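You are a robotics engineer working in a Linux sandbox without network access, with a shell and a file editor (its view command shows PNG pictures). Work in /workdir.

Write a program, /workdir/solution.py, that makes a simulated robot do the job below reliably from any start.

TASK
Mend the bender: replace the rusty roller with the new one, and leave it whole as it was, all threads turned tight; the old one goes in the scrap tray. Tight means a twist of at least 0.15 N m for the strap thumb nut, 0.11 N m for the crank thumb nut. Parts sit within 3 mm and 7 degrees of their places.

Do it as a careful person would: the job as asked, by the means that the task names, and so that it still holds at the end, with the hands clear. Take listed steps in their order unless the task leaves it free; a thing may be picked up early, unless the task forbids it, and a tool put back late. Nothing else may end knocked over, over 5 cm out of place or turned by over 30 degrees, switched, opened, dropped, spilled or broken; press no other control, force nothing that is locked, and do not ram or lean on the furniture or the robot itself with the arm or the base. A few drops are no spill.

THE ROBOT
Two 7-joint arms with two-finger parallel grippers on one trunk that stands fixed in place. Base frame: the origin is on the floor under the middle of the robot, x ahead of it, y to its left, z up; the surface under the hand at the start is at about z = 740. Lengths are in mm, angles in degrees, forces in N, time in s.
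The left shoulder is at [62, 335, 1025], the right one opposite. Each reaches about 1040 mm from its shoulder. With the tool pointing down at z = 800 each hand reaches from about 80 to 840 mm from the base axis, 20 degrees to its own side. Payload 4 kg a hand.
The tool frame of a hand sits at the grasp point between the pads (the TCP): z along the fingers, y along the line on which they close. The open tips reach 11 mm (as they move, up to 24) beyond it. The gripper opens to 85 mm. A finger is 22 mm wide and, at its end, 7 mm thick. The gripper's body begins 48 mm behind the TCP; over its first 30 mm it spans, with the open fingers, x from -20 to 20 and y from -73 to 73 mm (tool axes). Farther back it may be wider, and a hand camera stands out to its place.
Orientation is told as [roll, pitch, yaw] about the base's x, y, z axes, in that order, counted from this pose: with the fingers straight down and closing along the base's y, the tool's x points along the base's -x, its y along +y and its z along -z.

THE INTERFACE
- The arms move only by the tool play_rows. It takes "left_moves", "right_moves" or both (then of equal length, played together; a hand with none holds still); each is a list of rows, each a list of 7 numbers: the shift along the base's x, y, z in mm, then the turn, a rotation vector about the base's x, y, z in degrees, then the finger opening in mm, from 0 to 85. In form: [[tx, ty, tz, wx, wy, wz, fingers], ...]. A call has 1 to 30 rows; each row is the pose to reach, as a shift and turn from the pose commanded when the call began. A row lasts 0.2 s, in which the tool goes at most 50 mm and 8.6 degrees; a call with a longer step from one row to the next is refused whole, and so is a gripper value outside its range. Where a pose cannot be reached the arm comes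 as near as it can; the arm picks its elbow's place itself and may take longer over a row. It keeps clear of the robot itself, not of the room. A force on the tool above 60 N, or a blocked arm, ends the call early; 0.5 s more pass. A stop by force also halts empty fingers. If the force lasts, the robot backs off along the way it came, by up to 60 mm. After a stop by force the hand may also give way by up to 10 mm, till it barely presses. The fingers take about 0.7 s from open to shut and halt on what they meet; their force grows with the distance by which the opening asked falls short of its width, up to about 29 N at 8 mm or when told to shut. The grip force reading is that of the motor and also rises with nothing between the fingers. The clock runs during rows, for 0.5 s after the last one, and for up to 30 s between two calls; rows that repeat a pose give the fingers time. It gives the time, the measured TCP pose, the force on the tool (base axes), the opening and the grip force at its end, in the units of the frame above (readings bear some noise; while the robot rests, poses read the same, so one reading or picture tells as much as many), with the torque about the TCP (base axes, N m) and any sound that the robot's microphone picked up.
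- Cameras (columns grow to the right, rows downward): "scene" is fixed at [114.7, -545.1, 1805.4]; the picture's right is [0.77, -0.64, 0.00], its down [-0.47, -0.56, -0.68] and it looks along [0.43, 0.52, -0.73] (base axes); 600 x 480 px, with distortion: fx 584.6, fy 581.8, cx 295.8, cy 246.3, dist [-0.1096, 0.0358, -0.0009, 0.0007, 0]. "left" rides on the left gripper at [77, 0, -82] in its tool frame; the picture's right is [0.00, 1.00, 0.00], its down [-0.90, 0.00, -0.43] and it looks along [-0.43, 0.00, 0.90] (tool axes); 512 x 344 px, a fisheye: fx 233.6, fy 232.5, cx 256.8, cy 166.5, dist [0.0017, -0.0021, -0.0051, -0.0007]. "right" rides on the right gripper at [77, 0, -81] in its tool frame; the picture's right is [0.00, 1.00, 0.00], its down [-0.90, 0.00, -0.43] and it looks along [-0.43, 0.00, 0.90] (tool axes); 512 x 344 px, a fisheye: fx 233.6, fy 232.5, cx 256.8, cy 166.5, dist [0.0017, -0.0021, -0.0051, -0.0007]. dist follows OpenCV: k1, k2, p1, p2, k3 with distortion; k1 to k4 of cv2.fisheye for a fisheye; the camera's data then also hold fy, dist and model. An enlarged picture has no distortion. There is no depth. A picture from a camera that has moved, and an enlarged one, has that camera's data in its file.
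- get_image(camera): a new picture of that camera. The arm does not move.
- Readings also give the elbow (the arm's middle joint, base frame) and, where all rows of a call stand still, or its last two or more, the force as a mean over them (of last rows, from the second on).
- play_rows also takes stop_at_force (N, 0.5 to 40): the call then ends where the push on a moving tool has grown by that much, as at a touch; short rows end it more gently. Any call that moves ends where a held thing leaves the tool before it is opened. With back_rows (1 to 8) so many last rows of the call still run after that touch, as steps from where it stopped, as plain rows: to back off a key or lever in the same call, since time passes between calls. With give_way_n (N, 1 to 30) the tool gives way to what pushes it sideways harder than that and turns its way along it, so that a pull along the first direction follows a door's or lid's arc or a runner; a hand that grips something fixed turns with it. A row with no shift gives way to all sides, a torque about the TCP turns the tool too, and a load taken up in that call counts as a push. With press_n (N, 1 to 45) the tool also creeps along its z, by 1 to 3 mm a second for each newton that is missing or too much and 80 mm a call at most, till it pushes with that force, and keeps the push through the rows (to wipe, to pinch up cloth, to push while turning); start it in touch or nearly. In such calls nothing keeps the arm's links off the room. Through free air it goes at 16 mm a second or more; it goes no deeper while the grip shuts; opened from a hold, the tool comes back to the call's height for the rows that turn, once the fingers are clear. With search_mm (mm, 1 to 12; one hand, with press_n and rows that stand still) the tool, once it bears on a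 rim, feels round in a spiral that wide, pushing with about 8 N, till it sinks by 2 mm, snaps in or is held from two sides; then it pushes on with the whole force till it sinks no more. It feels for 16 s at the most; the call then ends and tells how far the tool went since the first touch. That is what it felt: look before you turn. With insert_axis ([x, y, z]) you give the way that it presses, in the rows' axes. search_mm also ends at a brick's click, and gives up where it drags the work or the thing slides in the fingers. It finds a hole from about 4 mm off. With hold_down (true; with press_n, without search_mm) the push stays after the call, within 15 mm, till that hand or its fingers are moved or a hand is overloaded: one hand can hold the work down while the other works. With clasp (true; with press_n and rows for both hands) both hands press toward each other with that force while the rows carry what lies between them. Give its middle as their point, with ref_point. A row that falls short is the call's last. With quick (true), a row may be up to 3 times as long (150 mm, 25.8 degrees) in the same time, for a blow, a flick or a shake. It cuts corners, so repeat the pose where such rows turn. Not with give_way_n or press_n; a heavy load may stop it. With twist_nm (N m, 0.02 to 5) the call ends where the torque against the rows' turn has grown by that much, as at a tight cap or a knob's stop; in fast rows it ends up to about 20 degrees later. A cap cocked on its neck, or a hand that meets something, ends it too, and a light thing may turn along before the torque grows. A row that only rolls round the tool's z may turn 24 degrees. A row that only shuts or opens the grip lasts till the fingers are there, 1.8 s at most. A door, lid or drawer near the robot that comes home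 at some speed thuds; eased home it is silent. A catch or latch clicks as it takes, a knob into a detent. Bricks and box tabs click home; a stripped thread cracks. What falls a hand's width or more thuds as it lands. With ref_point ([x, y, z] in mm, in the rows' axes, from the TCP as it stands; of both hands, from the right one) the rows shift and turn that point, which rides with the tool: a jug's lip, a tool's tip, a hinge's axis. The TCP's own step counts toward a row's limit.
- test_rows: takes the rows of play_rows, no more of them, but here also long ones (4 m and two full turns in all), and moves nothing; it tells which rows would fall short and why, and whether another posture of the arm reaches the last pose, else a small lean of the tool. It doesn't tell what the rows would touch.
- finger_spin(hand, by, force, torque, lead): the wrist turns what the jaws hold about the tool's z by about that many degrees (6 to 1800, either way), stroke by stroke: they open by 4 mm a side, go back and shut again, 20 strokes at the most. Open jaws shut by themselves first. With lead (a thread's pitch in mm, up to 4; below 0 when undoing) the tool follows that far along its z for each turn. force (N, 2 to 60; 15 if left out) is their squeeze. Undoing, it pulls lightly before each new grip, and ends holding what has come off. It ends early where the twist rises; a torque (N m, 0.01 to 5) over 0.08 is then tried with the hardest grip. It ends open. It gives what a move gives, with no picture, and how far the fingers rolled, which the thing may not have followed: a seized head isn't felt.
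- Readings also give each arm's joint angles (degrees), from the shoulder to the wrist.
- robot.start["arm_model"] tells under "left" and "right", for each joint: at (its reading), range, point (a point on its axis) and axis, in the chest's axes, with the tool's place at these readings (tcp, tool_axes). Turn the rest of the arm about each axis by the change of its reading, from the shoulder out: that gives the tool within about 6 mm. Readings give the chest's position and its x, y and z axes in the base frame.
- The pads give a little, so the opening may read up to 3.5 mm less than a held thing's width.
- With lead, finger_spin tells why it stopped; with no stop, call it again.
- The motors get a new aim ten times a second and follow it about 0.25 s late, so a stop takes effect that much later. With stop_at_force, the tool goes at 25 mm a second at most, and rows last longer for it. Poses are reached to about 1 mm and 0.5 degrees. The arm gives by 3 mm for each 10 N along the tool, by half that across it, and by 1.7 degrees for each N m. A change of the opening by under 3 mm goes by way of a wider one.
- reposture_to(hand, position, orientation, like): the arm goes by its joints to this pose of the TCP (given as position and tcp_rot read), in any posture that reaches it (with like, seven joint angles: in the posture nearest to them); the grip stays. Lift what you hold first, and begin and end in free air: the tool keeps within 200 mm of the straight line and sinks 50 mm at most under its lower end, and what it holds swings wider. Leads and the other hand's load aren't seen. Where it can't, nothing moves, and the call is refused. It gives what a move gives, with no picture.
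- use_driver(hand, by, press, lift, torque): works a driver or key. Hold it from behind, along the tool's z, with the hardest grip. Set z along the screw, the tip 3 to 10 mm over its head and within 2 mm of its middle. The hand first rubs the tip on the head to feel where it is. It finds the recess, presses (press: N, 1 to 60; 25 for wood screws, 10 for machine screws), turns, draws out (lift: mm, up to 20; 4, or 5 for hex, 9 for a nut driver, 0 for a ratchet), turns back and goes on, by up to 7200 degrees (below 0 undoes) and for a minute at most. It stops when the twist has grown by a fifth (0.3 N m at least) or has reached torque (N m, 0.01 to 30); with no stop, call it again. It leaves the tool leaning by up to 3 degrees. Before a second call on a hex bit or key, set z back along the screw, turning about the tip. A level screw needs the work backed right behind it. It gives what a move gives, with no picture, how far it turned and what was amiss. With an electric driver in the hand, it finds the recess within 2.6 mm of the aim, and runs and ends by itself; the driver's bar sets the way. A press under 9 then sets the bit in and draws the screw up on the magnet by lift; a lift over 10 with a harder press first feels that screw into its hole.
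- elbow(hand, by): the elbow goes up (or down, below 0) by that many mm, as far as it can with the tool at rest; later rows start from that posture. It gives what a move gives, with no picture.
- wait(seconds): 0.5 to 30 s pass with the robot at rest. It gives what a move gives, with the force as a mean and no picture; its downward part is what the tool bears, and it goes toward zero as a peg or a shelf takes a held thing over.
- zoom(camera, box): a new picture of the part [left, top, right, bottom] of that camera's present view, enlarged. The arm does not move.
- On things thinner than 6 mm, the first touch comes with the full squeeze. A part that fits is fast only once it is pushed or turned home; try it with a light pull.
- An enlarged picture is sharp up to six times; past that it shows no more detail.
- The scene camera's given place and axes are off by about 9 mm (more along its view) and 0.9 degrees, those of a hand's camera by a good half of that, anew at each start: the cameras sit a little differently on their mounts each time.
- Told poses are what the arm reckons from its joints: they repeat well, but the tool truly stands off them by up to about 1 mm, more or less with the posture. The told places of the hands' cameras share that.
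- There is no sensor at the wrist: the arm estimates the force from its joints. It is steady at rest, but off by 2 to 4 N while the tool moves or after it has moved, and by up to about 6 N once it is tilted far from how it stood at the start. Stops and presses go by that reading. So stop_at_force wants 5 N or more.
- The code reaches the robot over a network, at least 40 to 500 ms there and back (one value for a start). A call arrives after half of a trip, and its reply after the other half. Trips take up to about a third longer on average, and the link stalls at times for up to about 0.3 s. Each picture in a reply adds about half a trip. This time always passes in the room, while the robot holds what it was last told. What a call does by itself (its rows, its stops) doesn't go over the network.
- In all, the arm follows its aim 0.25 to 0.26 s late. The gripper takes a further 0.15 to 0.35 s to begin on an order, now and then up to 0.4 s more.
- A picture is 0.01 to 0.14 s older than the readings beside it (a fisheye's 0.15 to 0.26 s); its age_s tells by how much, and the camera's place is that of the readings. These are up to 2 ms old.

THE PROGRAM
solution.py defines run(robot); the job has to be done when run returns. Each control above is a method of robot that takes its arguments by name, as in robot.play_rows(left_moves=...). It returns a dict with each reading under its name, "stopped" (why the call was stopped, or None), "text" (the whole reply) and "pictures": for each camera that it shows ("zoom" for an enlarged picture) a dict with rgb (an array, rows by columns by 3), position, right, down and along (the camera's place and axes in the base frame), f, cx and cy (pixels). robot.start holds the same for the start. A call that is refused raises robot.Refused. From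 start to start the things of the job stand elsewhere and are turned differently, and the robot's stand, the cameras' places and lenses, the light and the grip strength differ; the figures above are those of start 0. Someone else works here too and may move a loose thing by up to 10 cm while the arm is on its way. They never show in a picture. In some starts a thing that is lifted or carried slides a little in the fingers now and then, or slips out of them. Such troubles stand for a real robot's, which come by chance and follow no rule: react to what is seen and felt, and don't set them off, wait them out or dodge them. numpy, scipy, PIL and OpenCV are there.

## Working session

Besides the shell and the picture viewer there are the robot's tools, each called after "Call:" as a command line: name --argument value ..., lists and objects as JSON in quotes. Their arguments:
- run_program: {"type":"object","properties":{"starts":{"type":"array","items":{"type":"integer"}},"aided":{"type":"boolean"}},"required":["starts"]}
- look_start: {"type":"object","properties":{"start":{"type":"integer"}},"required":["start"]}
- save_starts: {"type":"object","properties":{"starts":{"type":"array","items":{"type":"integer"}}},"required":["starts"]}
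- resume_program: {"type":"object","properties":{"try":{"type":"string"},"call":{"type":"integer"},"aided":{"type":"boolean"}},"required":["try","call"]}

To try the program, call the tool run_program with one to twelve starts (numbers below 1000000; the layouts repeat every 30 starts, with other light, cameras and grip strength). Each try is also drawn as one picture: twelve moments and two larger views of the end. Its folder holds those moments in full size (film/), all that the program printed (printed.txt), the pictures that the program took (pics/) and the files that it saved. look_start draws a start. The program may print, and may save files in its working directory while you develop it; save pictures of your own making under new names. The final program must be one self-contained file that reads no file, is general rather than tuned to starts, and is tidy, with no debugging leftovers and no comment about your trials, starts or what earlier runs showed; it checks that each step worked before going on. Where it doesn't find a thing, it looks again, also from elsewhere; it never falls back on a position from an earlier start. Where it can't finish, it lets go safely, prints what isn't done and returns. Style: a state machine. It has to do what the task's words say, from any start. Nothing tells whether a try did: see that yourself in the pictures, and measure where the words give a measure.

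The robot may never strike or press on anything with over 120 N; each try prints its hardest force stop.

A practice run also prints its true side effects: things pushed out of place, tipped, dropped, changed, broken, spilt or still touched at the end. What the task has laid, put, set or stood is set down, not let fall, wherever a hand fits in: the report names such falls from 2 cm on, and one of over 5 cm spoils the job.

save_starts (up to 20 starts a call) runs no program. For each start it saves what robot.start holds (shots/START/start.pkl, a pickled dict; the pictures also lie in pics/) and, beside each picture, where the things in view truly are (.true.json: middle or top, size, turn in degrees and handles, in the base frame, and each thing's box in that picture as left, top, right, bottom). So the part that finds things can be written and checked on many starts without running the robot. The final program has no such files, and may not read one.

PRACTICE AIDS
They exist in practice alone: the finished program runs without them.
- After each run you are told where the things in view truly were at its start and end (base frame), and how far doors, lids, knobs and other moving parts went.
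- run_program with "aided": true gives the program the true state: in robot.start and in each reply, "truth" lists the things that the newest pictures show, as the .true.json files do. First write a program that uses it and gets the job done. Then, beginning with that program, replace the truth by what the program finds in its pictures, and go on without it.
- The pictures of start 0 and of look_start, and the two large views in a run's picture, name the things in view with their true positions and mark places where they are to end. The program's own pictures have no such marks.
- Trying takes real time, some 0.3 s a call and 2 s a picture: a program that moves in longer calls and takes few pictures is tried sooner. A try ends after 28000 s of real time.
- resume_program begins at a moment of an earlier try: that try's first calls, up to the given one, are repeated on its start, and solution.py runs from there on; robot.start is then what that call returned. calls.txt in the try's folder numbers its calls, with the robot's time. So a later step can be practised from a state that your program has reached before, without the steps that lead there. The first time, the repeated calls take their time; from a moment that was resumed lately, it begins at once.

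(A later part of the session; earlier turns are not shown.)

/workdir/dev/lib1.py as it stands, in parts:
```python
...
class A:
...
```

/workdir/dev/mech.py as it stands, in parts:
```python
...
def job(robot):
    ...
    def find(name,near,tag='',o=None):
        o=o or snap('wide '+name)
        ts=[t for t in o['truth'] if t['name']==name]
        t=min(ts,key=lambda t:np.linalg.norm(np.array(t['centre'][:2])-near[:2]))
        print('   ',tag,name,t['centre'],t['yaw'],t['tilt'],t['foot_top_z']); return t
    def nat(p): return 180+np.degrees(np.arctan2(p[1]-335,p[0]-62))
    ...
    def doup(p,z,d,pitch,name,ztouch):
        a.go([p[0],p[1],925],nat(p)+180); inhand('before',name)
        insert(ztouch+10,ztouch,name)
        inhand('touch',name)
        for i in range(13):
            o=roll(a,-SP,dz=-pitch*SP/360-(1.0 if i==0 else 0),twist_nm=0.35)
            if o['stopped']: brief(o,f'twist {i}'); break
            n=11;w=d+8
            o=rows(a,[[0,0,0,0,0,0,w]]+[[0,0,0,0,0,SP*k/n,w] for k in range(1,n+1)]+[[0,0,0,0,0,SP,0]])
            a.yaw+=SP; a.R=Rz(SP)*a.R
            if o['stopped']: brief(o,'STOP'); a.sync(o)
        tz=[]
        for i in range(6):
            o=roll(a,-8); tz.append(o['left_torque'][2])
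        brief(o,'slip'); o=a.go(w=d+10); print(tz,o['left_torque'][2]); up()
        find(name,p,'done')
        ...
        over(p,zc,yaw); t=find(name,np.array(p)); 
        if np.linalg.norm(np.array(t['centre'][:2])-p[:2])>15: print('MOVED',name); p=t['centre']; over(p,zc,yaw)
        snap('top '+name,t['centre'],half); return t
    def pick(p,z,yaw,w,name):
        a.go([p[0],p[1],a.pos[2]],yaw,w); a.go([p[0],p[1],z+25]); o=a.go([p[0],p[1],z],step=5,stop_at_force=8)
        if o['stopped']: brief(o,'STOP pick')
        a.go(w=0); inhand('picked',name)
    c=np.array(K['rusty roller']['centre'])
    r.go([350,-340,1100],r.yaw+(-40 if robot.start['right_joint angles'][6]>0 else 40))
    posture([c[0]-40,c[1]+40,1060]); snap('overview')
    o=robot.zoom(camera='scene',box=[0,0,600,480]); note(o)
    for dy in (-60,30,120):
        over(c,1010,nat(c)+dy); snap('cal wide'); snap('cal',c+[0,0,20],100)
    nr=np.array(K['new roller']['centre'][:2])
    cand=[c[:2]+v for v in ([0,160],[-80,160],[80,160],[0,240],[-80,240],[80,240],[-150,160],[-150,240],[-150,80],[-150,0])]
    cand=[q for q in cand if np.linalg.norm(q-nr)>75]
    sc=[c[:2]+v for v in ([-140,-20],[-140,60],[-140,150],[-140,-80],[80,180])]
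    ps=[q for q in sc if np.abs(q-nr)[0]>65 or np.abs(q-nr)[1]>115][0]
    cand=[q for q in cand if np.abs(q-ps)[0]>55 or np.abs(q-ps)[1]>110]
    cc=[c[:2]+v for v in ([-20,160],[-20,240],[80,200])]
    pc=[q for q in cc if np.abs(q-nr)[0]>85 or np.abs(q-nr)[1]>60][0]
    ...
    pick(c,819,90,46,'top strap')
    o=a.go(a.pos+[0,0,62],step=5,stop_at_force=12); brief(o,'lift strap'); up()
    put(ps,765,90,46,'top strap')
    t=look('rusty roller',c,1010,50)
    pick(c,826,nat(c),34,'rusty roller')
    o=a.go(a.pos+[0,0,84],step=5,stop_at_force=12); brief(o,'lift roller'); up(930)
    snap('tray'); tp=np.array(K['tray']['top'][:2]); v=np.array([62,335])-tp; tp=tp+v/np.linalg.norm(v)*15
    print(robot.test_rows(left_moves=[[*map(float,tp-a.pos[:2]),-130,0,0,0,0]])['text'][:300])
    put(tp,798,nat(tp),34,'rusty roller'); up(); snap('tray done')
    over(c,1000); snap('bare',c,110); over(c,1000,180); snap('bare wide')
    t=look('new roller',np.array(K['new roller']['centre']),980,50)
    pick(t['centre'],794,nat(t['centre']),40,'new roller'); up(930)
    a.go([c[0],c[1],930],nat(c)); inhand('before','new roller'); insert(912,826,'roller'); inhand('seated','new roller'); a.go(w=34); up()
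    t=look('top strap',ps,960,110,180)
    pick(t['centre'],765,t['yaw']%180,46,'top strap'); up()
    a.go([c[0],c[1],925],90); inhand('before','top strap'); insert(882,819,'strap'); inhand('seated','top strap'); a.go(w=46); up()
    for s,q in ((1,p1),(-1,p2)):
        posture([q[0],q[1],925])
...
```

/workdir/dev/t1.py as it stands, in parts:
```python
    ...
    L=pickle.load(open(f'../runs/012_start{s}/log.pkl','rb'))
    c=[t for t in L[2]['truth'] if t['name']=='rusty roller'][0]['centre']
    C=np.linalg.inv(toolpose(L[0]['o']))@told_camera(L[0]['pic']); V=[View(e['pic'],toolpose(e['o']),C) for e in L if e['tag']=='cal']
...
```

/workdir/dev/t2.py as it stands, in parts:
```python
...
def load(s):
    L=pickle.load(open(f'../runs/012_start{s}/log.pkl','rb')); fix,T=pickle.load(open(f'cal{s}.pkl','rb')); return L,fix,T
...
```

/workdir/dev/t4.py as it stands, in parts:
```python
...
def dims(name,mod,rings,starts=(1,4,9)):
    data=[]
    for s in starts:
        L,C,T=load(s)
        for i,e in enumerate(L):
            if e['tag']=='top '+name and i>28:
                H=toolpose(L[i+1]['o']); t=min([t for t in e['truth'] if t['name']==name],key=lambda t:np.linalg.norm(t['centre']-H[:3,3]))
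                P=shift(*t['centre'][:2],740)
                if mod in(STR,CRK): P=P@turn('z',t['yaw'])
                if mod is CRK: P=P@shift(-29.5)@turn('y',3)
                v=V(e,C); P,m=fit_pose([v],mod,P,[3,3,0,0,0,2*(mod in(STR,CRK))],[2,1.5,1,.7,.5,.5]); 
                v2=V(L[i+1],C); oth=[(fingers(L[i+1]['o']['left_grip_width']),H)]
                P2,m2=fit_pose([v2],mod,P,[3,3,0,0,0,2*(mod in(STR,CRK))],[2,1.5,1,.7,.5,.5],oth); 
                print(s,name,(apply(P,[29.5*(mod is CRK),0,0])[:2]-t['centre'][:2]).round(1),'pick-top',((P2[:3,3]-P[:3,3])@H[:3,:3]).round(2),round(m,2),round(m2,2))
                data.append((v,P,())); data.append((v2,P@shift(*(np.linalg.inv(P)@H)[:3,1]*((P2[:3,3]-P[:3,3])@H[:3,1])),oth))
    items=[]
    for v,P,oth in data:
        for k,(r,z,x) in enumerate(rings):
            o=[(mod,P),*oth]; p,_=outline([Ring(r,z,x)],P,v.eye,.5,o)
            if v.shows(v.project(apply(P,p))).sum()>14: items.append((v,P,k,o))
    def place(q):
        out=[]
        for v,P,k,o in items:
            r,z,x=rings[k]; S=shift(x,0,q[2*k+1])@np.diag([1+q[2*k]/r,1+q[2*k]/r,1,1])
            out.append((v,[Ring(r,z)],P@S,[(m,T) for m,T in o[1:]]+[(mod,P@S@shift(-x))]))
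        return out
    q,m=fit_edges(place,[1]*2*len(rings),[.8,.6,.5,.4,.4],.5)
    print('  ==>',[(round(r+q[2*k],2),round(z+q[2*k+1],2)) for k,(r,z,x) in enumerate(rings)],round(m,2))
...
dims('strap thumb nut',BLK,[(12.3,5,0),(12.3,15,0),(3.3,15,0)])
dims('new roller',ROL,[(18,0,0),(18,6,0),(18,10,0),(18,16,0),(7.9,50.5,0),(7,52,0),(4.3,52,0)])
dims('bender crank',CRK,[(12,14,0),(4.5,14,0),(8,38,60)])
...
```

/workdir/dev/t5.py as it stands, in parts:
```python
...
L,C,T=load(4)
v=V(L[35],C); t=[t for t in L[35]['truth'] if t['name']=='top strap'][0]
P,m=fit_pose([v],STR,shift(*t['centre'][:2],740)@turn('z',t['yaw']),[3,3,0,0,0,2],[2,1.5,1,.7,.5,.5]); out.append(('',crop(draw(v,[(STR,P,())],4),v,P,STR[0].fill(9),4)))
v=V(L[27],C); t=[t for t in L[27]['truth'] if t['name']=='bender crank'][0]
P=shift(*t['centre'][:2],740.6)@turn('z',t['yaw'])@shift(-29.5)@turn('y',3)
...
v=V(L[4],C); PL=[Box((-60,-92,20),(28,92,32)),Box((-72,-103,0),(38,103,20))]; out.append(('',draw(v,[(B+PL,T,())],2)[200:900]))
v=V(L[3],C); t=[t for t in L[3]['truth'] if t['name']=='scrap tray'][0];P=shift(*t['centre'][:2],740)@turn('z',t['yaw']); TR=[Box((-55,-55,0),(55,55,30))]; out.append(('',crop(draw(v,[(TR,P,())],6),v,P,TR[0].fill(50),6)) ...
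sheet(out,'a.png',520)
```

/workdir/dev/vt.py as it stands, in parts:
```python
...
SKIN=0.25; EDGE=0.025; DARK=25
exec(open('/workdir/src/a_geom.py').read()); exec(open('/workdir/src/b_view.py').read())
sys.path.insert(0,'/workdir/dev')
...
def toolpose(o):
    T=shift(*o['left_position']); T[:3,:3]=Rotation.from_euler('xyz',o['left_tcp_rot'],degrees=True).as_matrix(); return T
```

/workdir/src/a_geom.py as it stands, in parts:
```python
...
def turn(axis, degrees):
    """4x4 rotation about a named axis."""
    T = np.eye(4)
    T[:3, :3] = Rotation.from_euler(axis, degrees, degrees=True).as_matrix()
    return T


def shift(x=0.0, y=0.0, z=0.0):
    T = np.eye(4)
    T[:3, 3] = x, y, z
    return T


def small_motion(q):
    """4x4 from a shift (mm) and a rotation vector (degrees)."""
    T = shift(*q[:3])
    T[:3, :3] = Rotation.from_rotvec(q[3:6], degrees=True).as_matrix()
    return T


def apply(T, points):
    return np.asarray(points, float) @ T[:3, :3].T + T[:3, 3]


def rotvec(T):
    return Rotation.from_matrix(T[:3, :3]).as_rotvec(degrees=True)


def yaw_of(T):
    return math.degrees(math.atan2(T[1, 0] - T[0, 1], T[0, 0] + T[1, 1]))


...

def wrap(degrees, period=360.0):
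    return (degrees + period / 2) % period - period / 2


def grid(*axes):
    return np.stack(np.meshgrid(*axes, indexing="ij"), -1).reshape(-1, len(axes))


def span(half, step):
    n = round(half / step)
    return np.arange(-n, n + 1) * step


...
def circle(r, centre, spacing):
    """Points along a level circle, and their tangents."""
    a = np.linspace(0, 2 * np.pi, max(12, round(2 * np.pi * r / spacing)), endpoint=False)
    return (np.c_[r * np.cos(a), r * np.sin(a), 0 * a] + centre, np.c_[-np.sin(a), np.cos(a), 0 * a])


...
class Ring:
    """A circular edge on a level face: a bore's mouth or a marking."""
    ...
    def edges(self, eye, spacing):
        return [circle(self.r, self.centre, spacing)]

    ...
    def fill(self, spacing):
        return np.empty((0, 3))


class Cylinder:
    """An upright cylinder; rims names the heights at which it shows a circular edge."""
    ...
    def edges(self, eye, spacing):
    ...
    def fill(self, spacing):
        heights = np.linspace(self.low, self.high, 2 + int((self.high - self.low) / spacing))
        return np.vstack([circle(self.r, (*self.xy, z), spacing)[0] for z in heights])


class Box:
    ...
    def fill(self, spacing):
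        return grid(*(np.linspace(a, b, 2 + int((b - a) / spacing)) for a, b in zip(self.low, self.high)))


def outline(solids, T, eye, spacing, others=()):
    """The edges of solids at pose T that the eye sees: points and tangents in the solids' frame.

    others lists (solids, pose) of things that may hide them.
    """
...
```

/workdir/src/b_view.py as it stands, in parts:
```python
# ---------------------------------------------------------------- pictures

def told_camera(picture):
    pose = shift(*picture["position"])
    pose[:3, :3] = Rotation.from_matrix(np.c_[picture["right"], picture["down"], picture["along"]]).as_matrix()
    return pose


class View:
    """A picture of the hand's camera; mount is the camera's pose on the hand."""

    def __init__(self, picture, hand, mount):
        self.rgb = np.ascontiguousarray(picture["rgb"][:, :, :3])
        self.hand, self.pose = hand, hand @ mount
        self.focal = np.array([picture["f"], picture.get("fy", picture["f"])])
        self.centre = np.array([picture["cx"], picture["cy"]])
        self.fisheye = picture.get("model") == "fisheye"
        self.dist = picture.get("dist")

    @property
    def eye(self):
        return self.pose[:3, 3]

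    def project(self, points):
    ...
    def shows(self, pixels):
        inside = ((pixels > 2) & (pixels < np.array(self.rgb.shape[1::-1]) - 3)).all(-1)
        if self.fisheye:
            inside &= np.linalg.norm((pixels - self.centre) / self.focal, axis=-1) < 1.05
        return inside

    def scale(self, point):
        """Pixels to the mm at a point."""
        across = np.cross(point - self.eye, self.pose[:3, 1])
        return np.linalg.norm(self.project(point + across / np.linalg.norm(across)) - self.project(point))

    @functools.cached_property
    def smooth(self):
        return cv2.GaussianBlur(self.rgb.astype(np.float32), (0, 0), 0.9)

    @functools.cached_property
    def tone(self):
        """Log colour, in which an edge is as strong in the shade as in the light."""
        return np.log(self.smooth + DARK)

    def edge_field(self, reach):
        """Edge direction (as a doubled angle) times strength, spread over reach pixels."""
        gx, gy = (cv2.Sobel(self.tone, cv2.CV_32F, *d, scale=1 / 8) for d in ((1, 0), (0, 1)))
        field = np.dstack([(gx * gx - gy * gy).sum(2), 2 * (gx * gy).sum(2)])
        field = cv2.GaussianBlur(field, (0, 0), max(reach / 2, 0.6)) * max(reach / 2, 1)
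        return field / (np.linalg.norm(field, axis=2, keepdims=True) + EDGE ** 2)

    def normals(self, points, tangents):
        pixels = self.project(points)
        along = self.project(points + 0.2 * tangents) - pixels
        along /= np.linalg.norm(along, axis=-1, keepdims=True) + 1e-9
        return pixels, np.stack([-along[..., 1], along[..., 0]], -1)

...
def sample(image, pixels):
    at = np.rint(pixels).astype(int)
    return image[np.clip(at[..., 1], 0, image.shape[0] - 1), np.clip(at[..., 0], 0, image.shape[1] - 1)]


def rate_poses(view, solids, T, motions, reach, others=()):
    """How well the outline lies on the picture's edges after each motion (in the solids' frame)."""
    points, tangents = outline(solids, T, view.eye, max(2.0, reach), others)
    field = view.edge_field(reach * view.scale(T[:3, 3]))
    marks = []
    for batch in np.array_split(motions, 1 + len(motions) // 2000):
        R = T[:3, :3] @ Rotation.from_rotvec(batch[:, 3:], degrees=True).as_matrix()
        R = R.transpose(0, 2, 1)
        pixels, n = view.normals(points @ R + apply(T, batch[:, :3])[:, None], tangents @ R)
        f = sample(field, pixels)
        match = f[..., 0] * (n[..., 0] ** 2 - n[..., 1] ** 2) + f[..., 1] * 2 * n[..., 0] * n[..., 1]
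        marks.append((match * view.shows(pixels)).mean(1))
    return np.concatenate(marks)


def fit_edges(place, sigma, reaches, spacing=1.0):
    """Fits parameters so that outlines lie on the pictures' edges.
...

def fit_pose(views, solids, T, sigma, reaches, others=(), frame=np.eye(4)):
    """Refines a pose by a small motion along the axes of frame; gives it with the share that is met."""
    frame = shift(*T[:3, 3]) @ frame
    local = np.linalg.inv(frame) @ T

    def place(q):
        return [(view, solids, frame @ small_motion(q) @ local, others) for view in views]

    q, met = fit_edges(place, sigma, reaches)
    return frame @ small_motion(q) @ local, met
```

View /workdir/dev/a.png

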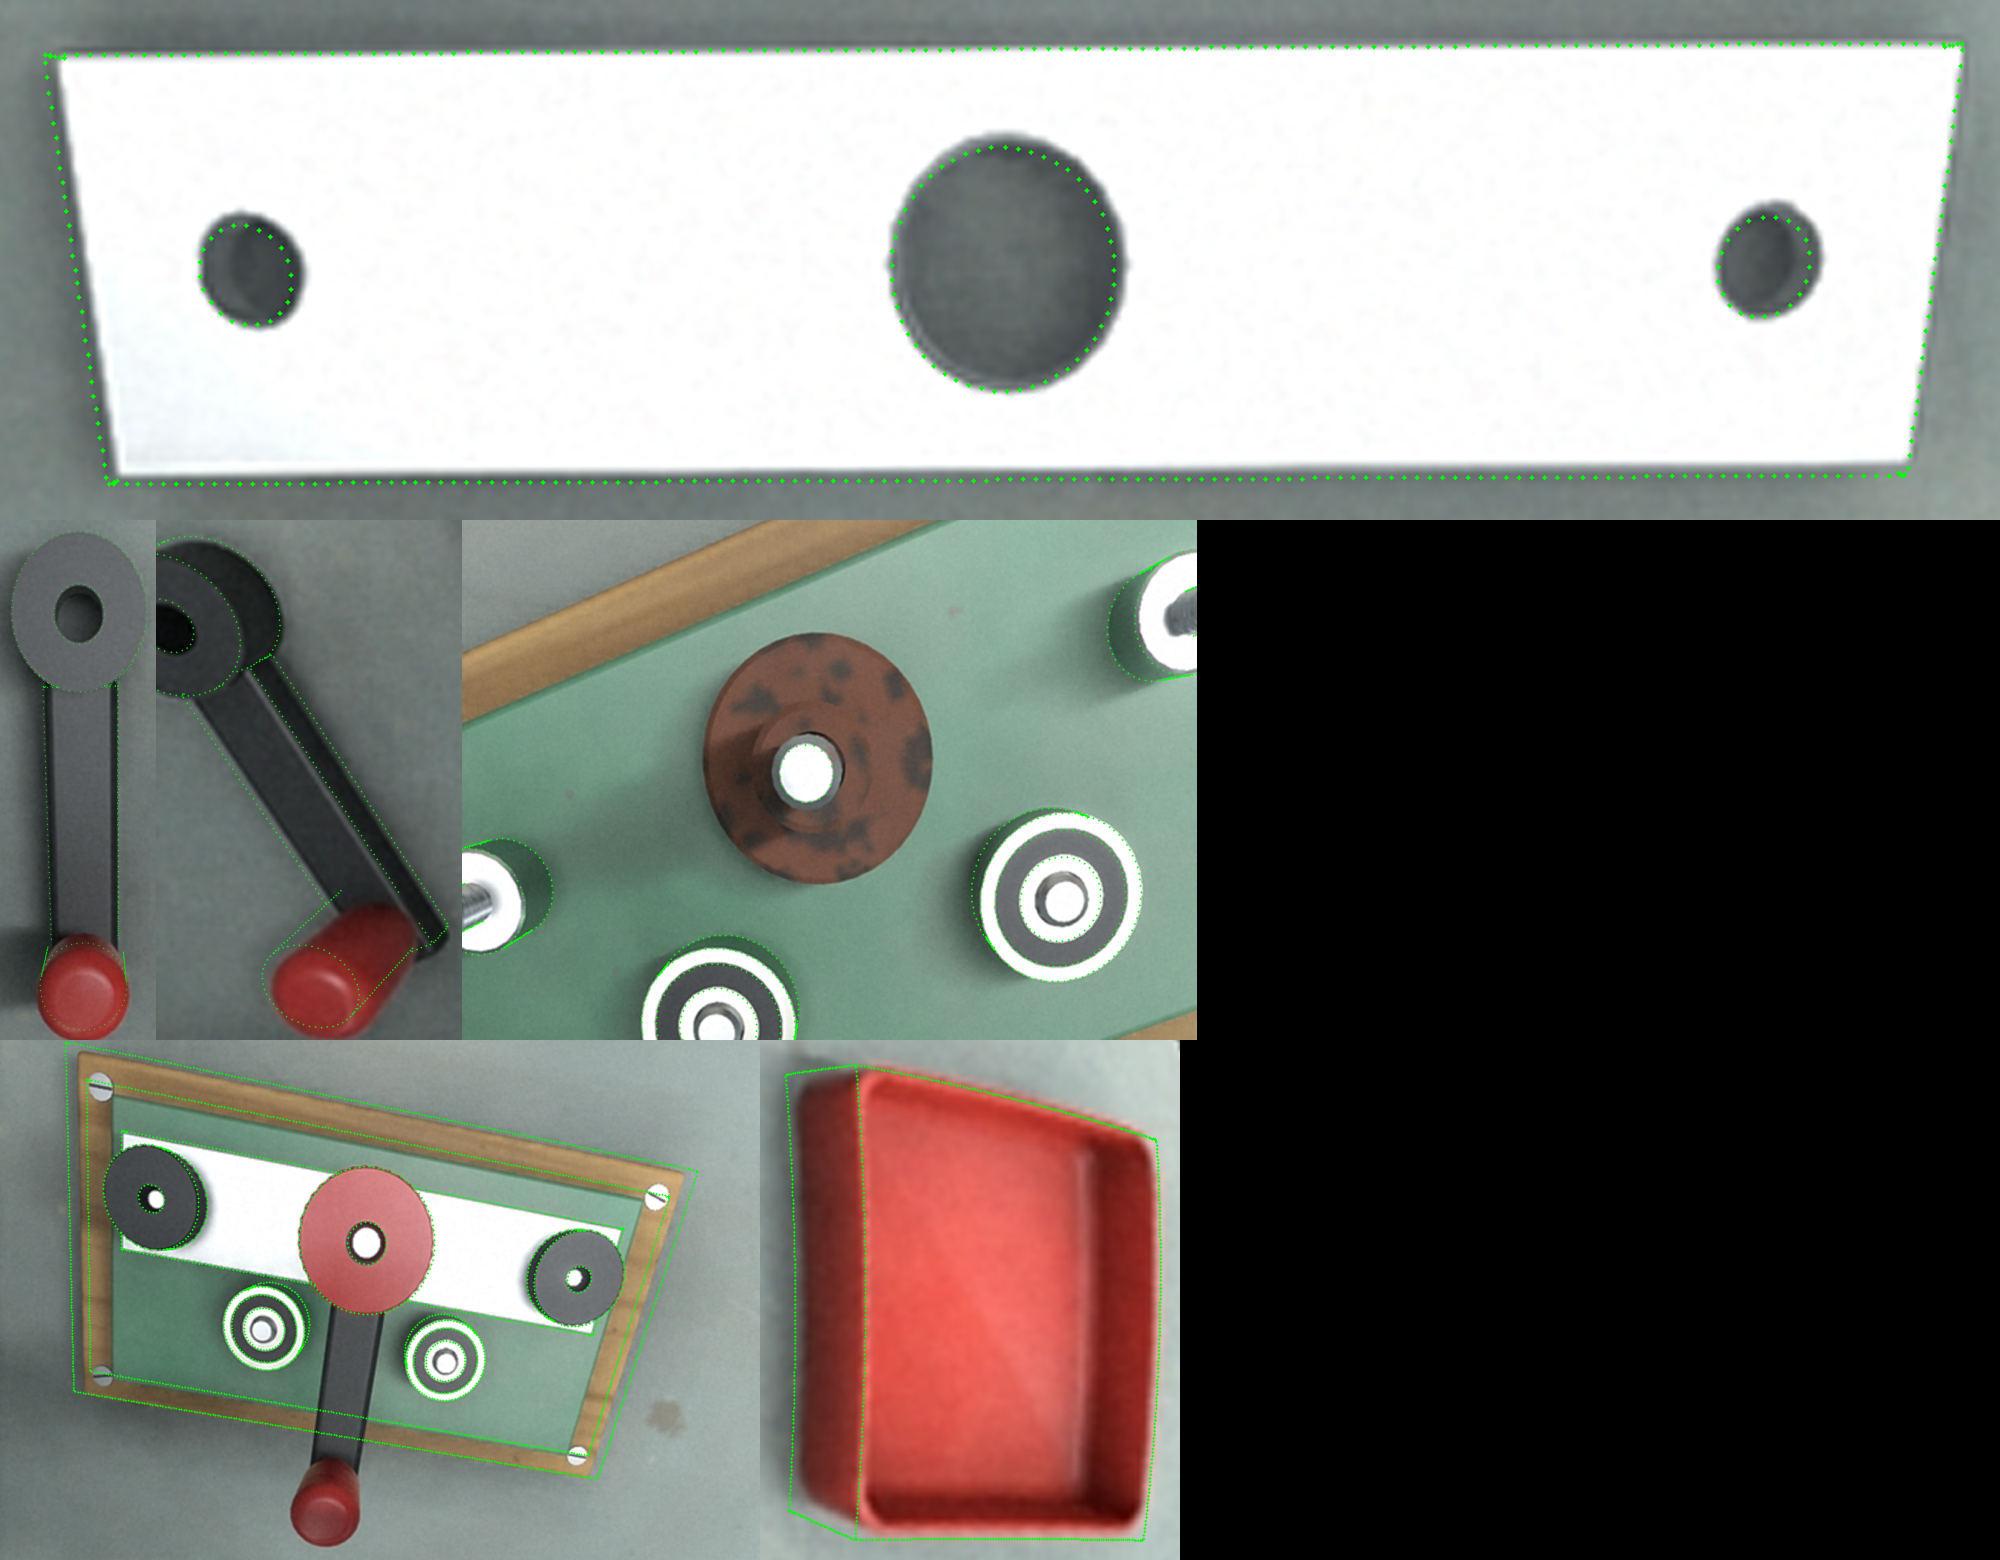

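```bash
cd /workdir/dev && ls ../src && cat > t6.py <<'E'
from t2 import *
def V(e,C): return View(e['pic'],toolpose(e['o']),C)
def boxfit(items,low,high):
    low,high=np.array(low,float),np.array(high,float); c=(low+high)/2; h=(high-low)/2
    def place(q):
        S=shift(c[0]+q[0],c[1],q[3])@np.diag([1+q[1]/h[0],1+q[2]/h[1],1,1])@shift(-c[0],-c[1])
        return [(v,[Box(low,high)],P@S,o) for v,P,o in items]
    q,m=fit_edges(place,[5,5,5,0],[4,3,2,1.5,1,.7]); print('x',(c[0]+q[0]+np.array([-1,1])*(h[0]+q[1])).round(1),'y',round(h[1]+q[2],1),round(m,2))
it=[];tr=[]
for s in (1,4,9):
    L,C,T=load(s)
    for i in (2,4,6): it.append((V(L[i],C),T,[(B,T)]))
    for i in (0,3,5):
        for t in L[i]['truth']:
            if t['name']=='scrap tray': 
                v=V(L[i],C);P=shift(*t['centre'][:2],740)@turn('z',t['yaw'])
                if v.shows(v.project(apply(P,Box((-55,-55,0),(55,55,30)).fill(200)))).all(): tr.append((v,P,()))
boxfit(it,(-57,-82,31.8),(24,82,32)); boxfit(it,(-69,-98,19.8),(36,98,20)); boxfit(tr,(-54,-54,29.8),(54,54,30))
import collections
S=collections.defaultdict(list)
for s in (1,4,5,9):
    L,C,T=load(s)
    for e in L:
        if e['tag'] not in('overview','bare wide','cal wide','tray done'): continue
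        v=V(e,C); u=v.project(apply(T,np.c_[grid(span(180,10),span(300,10)),np.zeros(37*61)])); ref=np.median(sample(v.tone,u[v.shows(u)]),0)
        loc=np.log(cv2.medianBlur(v.rgb,61).astype(np.float32)+DARK)
        def add(n,pts):
            u=v.project(pts)
            if v.shows(u).all():
                t=np.median(sample(v.tone,u),0); l=np.median(sample(loc,u),0); d=t-ref; S[n].append([d[0]-d[1],d[1]-d[2],d.mean(),(t-l).mean()])
        for t in e['truth']:
            if 'centre' not in t: continue
            c=np.array(t['centre']); n=t['name']; P=shift(*c[:2],t['foot_top_z'][0])@turn('z',t['yaw'])
            if 'nut' in n: add(n,circle(8,c+[0,0,7],4)[0])
            elif n in('new roller','rusty roller') and c[2]<780: add(n,circle(13,c+[0,0,-10],4)[0])
            elif n=='top strap': add(n,apply(P,grid([-35,-25,25,35],[-8,8],[8])))
            elif n=='scrap tray': add(n,apply(P,grid([-30,30],[-30,30],[10])))
            elif n=='bender crank': add(n,apply(P,grid([-12,-5,5,12],[0],[11])))
        add('green',apply(T,grid([-45,-30],[-65,65],[32]))); add('wood',apply(T,grid([-45,-30,0],[-90,90],[20])))
for n,a in S.items():
    a=np.array(a); print(n,len(a),'min',a.min(0).round(2),'med',np.median(a,0).round(2),'max',a.max(0).round(2))
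E
python3 t6.py; python3 - <<'E'
import json,numpy as np,glob
for s in range(30):
    T={}
    for f in glob.glob(f'/workdir/shots/{s}/pics/*.true.json'):
        d=json.load(open(f)); d=d if isinstance(d,list) else d.get('things',d)
        for t in d: T[t['name']]=t
    g=lambda n:np.array(T[n]['centre'][:2]) if n in T else np.full(2,np.nan)
    c=g('crank thumb nut'); print(s,'roller',(g('new roller')-c).astype(int),'leaf',(g('leaflet')-c-[96,0]).astype(int),'tray',(g('scrap tray')-c).astype(int),end=' | ' if s%2==0 else '\n')
E
```

```text
a_geom.py
b_view.py
x [-61.4  24.9] y 83.9 0.85
x [-72.6  36.4] y 99.2 0.86
x [-56.   51.9] y 53.0 0.83
new roller 18 min [ 0.01 -0.   -0.86 -0.46] med [ 0.2   0.64 -0.39 -0.3 ] max [0.23 0.69 0.14 0.18]
top strap 24 min [-0.04 -0.06  0.28  0.25] med [ 0.03 -0.03  0.48  0.45] max [0.06 0.02 0.6  0.65]
bender crank 24 min [-0.02 -0.08 -1.05 -0.61] med [ 0.01 -0.05 -0.49 -0.23] max [ 0.05  0.01 -0.18 -0.  ]
strap thumb nut 40 min [-0.04 -0.08 -1.4  -0.68] med [ 0.   -0.05 -0.61 -0.33] max [ 0.05  0.01 -0.08 -0.  ]
crank thumb nut 24 min [ 0.03 -0.04 -0.79 -0.41] med [ 0.5  -0.03 -0.16 -0.03] max [0.95 0.01 0.16 0.14]
green 20 min [-0.23 -0.02 -0.76 -0.2 ] med [-0.18  0.09 -0.06  0.  ] max [0.02 0.1  0.06 0.03]
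wood 16 min [-0.05  0.01 -0.96 -0.43] med [ 0.08  0.19 -0.16 -0.11] max [ 0.15  0.22 -0.09  0.02]
scrap tray 16 min [ 0.59 -0.01 -0.34 -0.04] med [ 0.68  0.02 -0.12  0.01] max [ 0.81  0.07 -0.03  0.11]
rusty roller 7 min [ 0.26  0.04 -0.42 -0.15] med [ 0.28  0.08 -0.33 -0.11] max [ 0.3   0.09 -0.27  0.04]
0 roller [102 132] leaf [168 127] tray [  14 -220] | 1 roller [-129  -83] leaf [-9223372036854775808 -9223372036854775808] tray [  52 -201]
2 roller [125 223] leaf [-9223372036854775808 -9223372036854775808] tray [-9223372036854775808 -9223372036854775808] | 3 roller [-139  -28] leaf [-9223372036854775808 -9223372036854775808] tray [  97 -239]
4 roller [ 75 177] leaf [-9223372036854775808 -9223372036854775808] tray [  60 -235] | 5 roller [74 99] leaf [-9223372036854775808 -9223372036854775808] tray [ 127 -166]
6 roller [ 46 155] leaf [149 117] tray [  58 -240] | 7 roller [ 22 264] leaf [-9223372036854775808 -9223372036854775808] tray [  84 -244]
8 roller [-53 285] leaf [-9223372036854775808 -9223372036854775808] tray [-9223372036854775808 -9223372036854775808] | 9 roller [-144  139] leaf [177 109] tray [  34 -210]
10 roller [-118  -74] leaf [106 100] tray [  55 -230] | 11 roller [151 -24] leaf [-9223372036854775808 -9223372036854775808] tray [  79 -188]
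12 roller [-128   84] leaf [-9223372036854775808 -9223372036854775808] tray [  60 -253] | 13 roller [ 98 -66] leaf [-9223372036854775808 -9223372036854775808] tray [ 105 -218]
14 roller [ 45 167] leaf [-9223372036854775808 -9223372036854775808] tray [-9223372036854775808 -9223372036854775808] | 15 roller [ -15 -187] leaf [197 118] tray [  94 -171]
16 roller [ 42 174] leaf [-9223372036854775808 -9223372036854775808] tray [  69 -162] | 17 roller [ -34 -148] leaf [-9223372036854775808 -9223372036854775808] tray [106 -88]
18 roller [70  3] leaf [-9223372036854775808 -9223372036854775808] tray [-9223372036854775808 -9223372036854775808] | 19 roller [  -2 -154] leaf [-9223372036854775808 -9223372036854775808] tray [ 113 -202]
20 roller [-77 152] leaf [-9223372036854775808 -9223372036854775808] tray [  67 -207] | 21 roller [-83 190] leaf [-9223372036854775808 -9223372036854775808] tray [  16 -187]
22 roller [-144   20] leaf [-9223372036854775808 -9223372036854775808] tray [  -2 -230] | 23 roller [ 87 -89] leaf [-9223372036854775808 -9223372036854775808] tray [  -2 -213]
24 roller [174 -12] leaf [-9223372036854775808 -9223372036854775808] tray [  77 -173] | 25 roller [132 -23] leaf [222  10] tray [  25 -202]
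26 roller [-100 -211] leaf [143 118] tray [ 180 -176] | 27 roller [ -67 -158] leaf [-9223372036854775808 -9223372036854775808] tray [  67 -204]
28 roller [ -39 -204] leaf [-9223372036854775808 -9223372036854775808] tray [-9223372036854775808 -9223372036854775808] | 29 roller [-82 186] leaf [-9223372036854775808 -9223372036854775808] tray [  93 -242]<stdin>:8: RuntimeWarning: invalid value encountered in cast
```

```bash
cd /workdir && cat > src/0_head.py <<'E'
"""Mends the bender: takes it apart, swaps the rusty roller for the new one and builds it up again.

The left arm does the work. Its camera finds things by laying the outlines of simple models on the
pictures' edges. Poses are 4x4 matrices in the base frame; lengths are in mm, angles in degrees.
A hand's pose has its origin at the TCP, z up along the tool, y along the closing line and the camera at -x.
"""
import copy
import functools
import itertools
import math

import cv2
import numpy as np
from scipy.spatial.transform import Rotation

BENCH = 740.0       # height of the bench
TIP = 23.8          # how far the nearly shut fingers reach beyond the TCP
WRIST = 309.5       # from the TCP back to the wrist
REACH = 265, 722    # usable distance of the wrist from the shoulder
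TWIST = -70, 180    # a stroke's ends, as the hand's yaw from its natural one
TURNS = 6           # turns of a thumb nut from the thread's start to its seat
SKIN = 0.25         # depth within a solid from which it hides a point
EDGE = 0.025        # contrast of a faint edge
DARK = 25           # brightness below which a picture is mostly grain


E
python3 - <<'E'
s=open('/workdir/src/a_geom.py').read()
s=s.replace('''def apply(T, points):''','''def raised(T, height):
    return shift(z=height) @ T


def apply(T, points):''')
s=s.replace('''def wrap(degrees''','''def apart(A, B):
    """Level distance between two poses."""
    return float(np.linalg.norm(A[:2, 3] - B[:2, 3]))


def wrap(degrees''')
s=s.replace('''        return grid(*(np.linspace(a, b, 2 + int((b - a) / spacing)) for a, b in zip(self.low, self.high)))
''','''        return grid(*(np.linspace(a, b, 2 + int((b - a) / spacing)) for a, b in zip(self.low, self.high)))

    def distance(self, points):
        """To the nearest of the points; below 0 where one is inside."""
        beyond = np.maximum(self.low - points, points - self.high)
        return (np.linalg.norm(np.maximum(beyond, 0), axis=1) + np.minimum(beyond.max(1), 0)).min()
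''')
open('/workdir/src/a_geom.py','w').write(s)
s=open('/workdir/src/b_view.py').read()
s=s.replace('''    def edge_field(self, reach):
        """Edge direction (as a doubled angle) times strength, spread over reach pixels."""
        gx, gy = (cv2.Sobel(self.tone, cv2.CV_32F, *d, scale=1 / 8) for d in ((1, 0), (0, 1)))
        field = np.dstack([(gx * gx - gy * gy).sum(2), 2 * (gx * gy).sum(2)])
        field = cv2.GaussianBlur(field, (0, 0), max(reach / 2, 0.6)) * max(reach / 2, 1)
''','''    @functools.cached_property
    def slopes(self):
        """Edge direction, as a doubled angle, times the edge's strength squared."""
        gx, gy = (cv2.Sobel(self.tone, cv2.CV_32F, *d, scale=1 / 8) for d in ((1, 0), (0, 1)))
        return np.dstack([(gx * gx - gy * gy).sum(2), 2 * (gx * gy).sum(2)])

    def edge_field(self, reach):
        """The slopes spread over reach pixels, with all clear edges alike in strength."""
        field = cv2.GaussianBlur(self.slopes, (0, 0), max(reach / 2, 0.6)) * max(reach / 2, 1)
''')
s=s.replace('''    marks = []
    for batch''','''    marks = []
    if len(points) < 8:
        return np.zeros(len(motions))
    for batch''').replace('''    field = view.edge_field(reach * view.scale(T[:3, 3]))
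    marks = []
    if len(points) < 8:
        return np.zeros(len(motions))
''','''    if len(points) < 8:
        return np.zeros(len(motions))
    field, marks = view.edge_field(reach * view.scale(T[:3, 3])), []
''')
s=s.replace('''def fit_pose(views, solids, T, sigma, reaches, others=(), frame=np.eye(4)):
    """Refines a pose by a small motion along the axes of frame; gives it with the share that is met."""
    frame = shift(*T[:3, 3]) @ frame
    local = np.linalg.inv(frame) @ T

    def place(q):
        return [(view, solids, frame @ small_motion(q) @ local, others) for view in views]

    q, met = fit_edges(place, sigma, reaches)
    return frame @ small_motion(q) @ local, met
''','''def fit_pose(views, solids, T, sigma, reaches, others=()):
    """Refines a pose by a small motion about its origin; gives it with the share of the outline that is met."""
    def place(q):
        return [(view, solids, moved(T, q), [*others, *view.in_hand]) for view in views]

    q, met = fit_edges(place, sigma, reaches)
    return moved(T, q), met
''')
s=s.replace('''def rate_poses(view, solids, T, motions, reach, others=()):
    """How well the outline lies on the picture's edges after each motion (in the solids' frame)."""
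    points, tangents = outline(solids, T, view.eye, max(2.0, reach), others)''','''def moved(T, motion):
    """T after a shift and a turn about its own origin, both told along the base's axes."""
    return shift(*T[:3, 3]) @ small_motion(motion) @ shift(*-T[:3, 3]) @ T


def rate_poses(view, solids, T, motions, reach, others=()):
    """How well the outline lies on the picture's edges after each of the motions."""
    points, tangents = outline(solids, T, view.eye, max(2.0, reach), [*others, *view.in_hand])''')
s=s.replace('''        R = T[:3, :3] @ Rotation.from_rotvec(batch[:, 3:], degrees=True).as_matrix()
        R = R.transpose(0, 2, 1)
        pixels, n = view.normals(points @ R + apply(T, batch[:, :3])[:, None], tangents @ R)''','''        R = (Rotation.from_rotvec(batch[:, 3:], degrees=True).as_matrix() @ T[:3, :3]).transpose(0, 2, 1)
        pixels, n = view.normals(points @ R + (T[:3, 3] + batch[:, :3])[:, None], tangents @ R)''')
s=s.replace('''    """A picture of the hand's camera; mount is the camera's pose on the hand."""

    def __init__(self, picture, hand, mount):''','''    """A picture of the hand's camera; mount is the camera's pose on the hand.

    in_hand lists (solids, pose) of the fingers and of what they hold, which hide other things.
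    """

    def __init__(self, picture, hand, mount, in_hand=()):''').replace("self.hand, self.pose = hand, hand @ mount","self.hand, self.pose, self.in_hand = hand, hand @ mount, in_hand")
s=s.replace('''class View:''','''class View:''')
s+='''

def level_motions(half, step, yaws=(0,)):
    return grid(span(half, step), span(half, step), [0], [0], [0], yaws)
'''
open('/workdir/src/b_view.py','w').write(s)
E
cat > src/c_things.py <<'E'
# ---------------------------------------------------------------- the things

class Shape:
    """What a thing looks like and where it is gripped; its origin is the middle of its foot.

    colour weighs the log of red, green and blue so that the points inside stand out from those outside
    by about 1. After a turn by period it looks the same (0: round). The pads bear on contact, their tips
    reach depth beyond it and stay above floor; the opening then reads about width.
    """

    def __init__(self, solids, colour, inside, outside, period=0, contact=(0, 0, 0), depth=0, floor=0, width=0):
        self.solids, self.colour, self.inside, self.outside = solids, np.array(colour), inside, outside
        self.period, self.contact, self.depth, self.floor, self.width = period, contact, depth, floor, width
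        self.points = np.vstack([solid.fill(6) for solid in solids])


def around(r, z, x=0.0):
    return circle(r, (x, 0, z), r * 0.6)[0]


def thumb_nut(r, collar, bore, colour):
    solids = [Cylinder(collar, 0, 5.3, rims=(0,)), Cylinder(r, 5.3, 15), Ring(bore, 15), Ring(bore, 0)]
    return Shape(solids, colour, around(0.62 * r, 12), around(r + 8, 8),
                 contact=(0, 0, 10), depth=7, floor=2.5, width=1.93 * r)


def roller(colour):
    solids = [Cylinder(17.9, 0.2, 6.2), Cylinder(17.9, 9.6, 15.2), Cylinder(8, 0.2, 50.4, rims=(50.4,)),
              Ring(7, 52), Ring(4.28, 52), Ring(4.28, 0)]
    return Shape(solids, colour, np.vstack([around(13, 14), around(5.5, 45)]), around(27, 8),
                 contact=(0, 0, 41), depth=11, floor=20, width=15)


RED_NUT = thumb_nut(14.7, 8, 4.28, (2.2, -2.2, 0))
BLACK_NUT = thumb_nut(12.25, 7, 3.29, (-2.2, 0, 0))
BRASS_ROLLER = roller((0, 2.0, -2.0))
RUSTY_ROLLER = roller((3.0, -3.0, 0))
STRAP = Shape(
    [Box((-70.6, -14.6, 0.3), (70.6, 14.6, 7.9)), Ring(8.85, 7.9), Ring(3.85, 7.9, 58), Ring(3.85, 7.9, -58)],
    (1.0, 0, 1.5), grid([-45, -22, 22, 45, 66], [-8, 8], [8]), grid([-55, 0, 55], [-25, 25], [4]),
    period=180, contact=(0, 0, 4), depth=2.7, floor=1.3, width=29.5)
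CRANK = Shape(
    [Cylinder(12, 0, 14), Ring(4.28, 14), Box((11, -6.8, 3.5), (68, 6.8, 11)),
     Cylinder(8.6, 11, 38, 60.5, rims=(37,))],
    (-2.2, 0, 0), np.vstack([around(8, 14)[::2], grid([18, 26, 34, 42], [0], [11])]),
    np.vstack([grid([22, 40], [-17, 17], [7]), [(0, 21, 7), (0, -21, 7), (-21, 0, 7), (60, 0, 30)]]),
    period=360, contact=(30, 0, 7), depth=5, floor=2, width=13.5)
TRAY = Shape(
    [Box((-53.5, -53.5, 0), (53.5, 53.5, 4)), Ring(0.1, 4)]
    + [Box((-50, y - 1, 0), (50, y + 1, 30)) for y in (-52.5, 52.5)]
    + [Box((x - 1, -50, 0), (x + 1, 50, 30)) for x in (-52.5, 52.5)],
    (1.6, -1.6, 0), grid([-44, 0, 44], [-44, 0, 44], [20]),
    np.vstack([grid([-68, 68], [-35, 35], [15]), grid([-35, 35], [-68, 68], [15])]), period=90)
# The bender's fixed frame has its origin on the bench under the spindle.
FRAME = Shape(
    [Box((-72.5, -99, 0), (36.5, 99, 20)), Box((-61.4, -84, 20), (25, 84, 32)), Cylinder(4, 32, 109, rims=())]
    + [solid for y in (-30, 30) for solid in
       (Cylinder(13, 32, 48, -32.5, y), Ring(10.5, 48, -32.5, y), Ring(6.5, 48, -32.5, y))]
    + [solid for y in (-58, 58) for solid in (Cylinder(8, 32, 54, 0, y), Cylinder(3, 54, 72, 0, y, rims=()))],
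    (-4.0, 4.0, 0), grid([-52, -40, -28], [-74, -60, 60, 74], [32]),
    np.vstack([grid([-45, -20, 10], [-92, 92], [20]), [(0, 0, 113), (-60, 0, 120)]]), period=360)

ON_BENDER, LOOSE, IN_HAND, IN_TRAY = "on the bender", "loose", "in the hand", "in the tray"


class Thing:
    """A thing of the job. A part has its seat in the bender's frame, on a pin whose top is at the height pin."""

    def __init__(self, name, shape, where=LOOSE, seat=None, pin=0, pitch=0, tight=0):
        self.name, self.shape, self.where, self.seat, self.pin = name, shape, where, seat, pin
        self.pitch, self.tight = pitch, tight
        self.pose = None
        self.mishaps = 0


def finger_boxes(opening, inset=0.0):
    """The two fingers in the hand's frame."""
    inner = opening / 2 - inset
    steps = [(11, 8, -TIP, -14), (11, 18, -14, 14), (19, 36, 14, 48)]
    return [Box((-x, min(side * inner, side * (inner + thick)), low), (x, max(side * inner, side * (inner + thick)), high))
            for x, thick, low, high in steps for side in (-1, 1)]


HAND_BODY = [Box((-20, -73, 48), (20, 73, 78)), Box((-45, -52, 70), (45, 52, 300)),
             Box((-108, -22, 68), (-45, 22, 125))]


E
cat > src/d_arm.py <<'E'
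# ---------------------------------------------------------------- the arm

class Trouble(Exception):
    """A step did not work out."""


def hand_pose(reply, side="left"):
    pose = shift(*reply[side + "_position"])
    pose[:3, :3] = Rotation.from_euler("xyz", reply[side + "_tcp_rot"], degrees=True).as_matrix()
    return pose


def row(start, end, opening):
    return [*map(float, end[:3, 3] - start[:3, 3]), *map(float, rotvec(end @ np.linalg.inv(start))), float(opening)]


class Arm:
    """The left arm: aim is the pose last commanded, pose the one last measured."""

    def __init__(self, robot):
        self.robot, start = robot, robot.start
        self.shoulder = start["chest position"] + np.dot(start["arm_model"]["left"]["point"][1], start["chest axes"])
        self.opening = 85.0
        self.read(start)
        self.aim = self.pose
        self.lens = start["pictures"]["left"]
        self.mount = np.linalg.inv(self.pose) @ told_camera(self.lens)

    def read(self, reply):
        self.pose, self.stopped = hand_pose(reply), reply["stopped"]
        self.width, self.torque = reply["left_grip_width"], reply["left_torque"][2]

    def natural_yaw(self, T):
        """The yaw at which the last joint is at its middle: the camera is on the far side."""
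        dx, dy = T[:2, 3] - self.shoulder[:2]
        return 180 + math.degrees(math.atan2(dy, dx))

    def twist(self, T):
        return wrap(yaw_of(T) - self.natural_yaw(T) - 65) + 65

    def facing(self, T, twist=0.0, lean=0.0):
        """The hand at T's place; a lean above 0 lifts the camera."""
        return shift(*T[:3, 3]) @ turn("z", self.natural_yaw(T) + twist) @ turn("y", lean)

    def path(self, start, end, step=45.0):
        """Poses a row apart; the hand never turns through the last joint's stop."""
        ends = []
        for T in (start, end):
            yaw = self.natural_yaw(T) + self.twist(T)
            ends.append(np.r_[T[:3, 3], rotvec(T @ turn("z", -yaw)), yaw])
        change = ends[1] - ends[0]
        count = max(np.linalg.norm(change[:3]) / step, (np.linalg.norm(change[3:6]) + abs(change[6])) / 8)
        return [small_motion(q) @ turn("z", q[6]) for q in np.linspace(*ends, 2 + int(count))[1:]]

    def send(self, rows, end, **options):
        self.read(self.robot.play_rows(left_moves=rows, **options))
        self.aim, self.opening = self.pose if self.stopped else end, rows[-1][6]
        if self.stopped and not options:
            raise Trouble(f"the arm was stopped ({self.stopped})")

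    def play(self, poses, opening=None, **options):
        opening = self.opening if opening is None else opening
        for first in range(0, len(poses), 20):
            batch = poses[first:first + 20]
            self.send([row(self.aim, T, opening) for T in batch], batch[-1], **options)
            if self.stopped:
                break

    def go(self, *corners, opening=None):
        """Moves through free air and comes to rest."""
        poses = [self.aim]
        for corner in corners:
            if not np.allclose(corner, poses[-1], atol=1e-3):
                poses += self.path(poses[-1], corner)
        self.play(poses[1:] + poses[-1:], opening)

    def home_in(self, target):
        """Comes down on target in short steps that take out the arm's error without reversing its joints."""
        for height, gain in ((6, 1.0), (3, 0.7), (0, 0.6)):
            error = np.array(row(self.aim, self.pose, 0)[:6])
            self.aim = moved(self.aim, gain * error)
            self.play(self.path(self.aim, raised(target, height)))

    def feel(self, target, force):
        """Moves slowly toward target till something resists; tells whether something did."""
        self.play(self.path(self.aim, target, step=5.0), stop_at_force=force)
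        return bool(self.stopped)

    def feel_for_hole(self):
        self.send([[0.0] * 7] * 2, self.aim, press_n=8, search_mm=4, insert_axis=[0, 0, -1])
        self.aim = self.pose

    def set_fingers(self, opening):
        self.play([self.aim], opening)

    def roll(self, angle, rise=0.0, step=24.0, opening=None, **options):
        """Turns the upright hand about its own axis; the fingers go to opening first."""
        rows = [] if opening is None else [[0.0] * 6 + [float(opening)]]
        opening = self.opening if opening is None else opening
        shares = np.linspace(0, 1, 1 + math.ceil(abs(angle) / step))[1:]
        rows += [[0.0, 0.0, float(rise * k), 0.0, 0.0, float(angle * k), float(opening)] for k in shares]
        self.send(rows, raised(self.aim, rise) @ turn("z", angle), **options)

    def straighten(self, target):
        """Goes to target with the elbow upright and the last joint at its middle."""
        swing = 180 - self.natural_yaw(target)
        angles = Rotation.from_matrix(target[:3, :3]).as_euler("xyz", degrees=True)
        self.read(self.robot.reposture_to(hand="left", position=target[:3, 3].tolist(), orientation=angles.tolist(),
                                          like=[float(swing), 40, 0, 80, 0, 60, 0]))
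        self.aim = self.pose
        if self.stopped:
            raise Trouble(f"the arm was stopped ({self.stopped})")

    def picture(self, points=None):
        """The camera's whole view, or an enlargement of the part of it that holds the points."""
        if points is None:
            return self.robot.get_image(camera="left")["pictures"]["left"]
        pixels = View(self.lens, self.pose, self.mount).project(points)
        size = np.array(self.lens["rgb"].shape[1::-1])
        half = np.clip(np.ptp(pixels, axis=0).max() / 2 + 14, 44, 150)
        middle = np.clip((pixels.min(0) + pixels.max(0)) / 2, half, size - half)
        box = [int(v) for v in (*(middle - half), *(middle + half))]
        return self.robot.zoom(camera="left", box=box)["pictures"]["zoom"]


def park_right_arm(robot):
    """Takes the right hand out of the way, turning its last joint away from the stop."""
    start = hand_pose(robot.start, "right")
    way = np.array([350, -340, 1100]) - start[:3, 3]
    yaw = -math.copysign(40, robot.start["right_joint angles"][6])
    shares = np.linspace(0, 1, 7 + int(np.linalg.norm(way) / 45))[1:]
    robot.play_rows(right_moves=[[*map(float, way * k), 0, 0, float(yaw * k), 85] for k in shares])


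E
```

```text
(no output)
```

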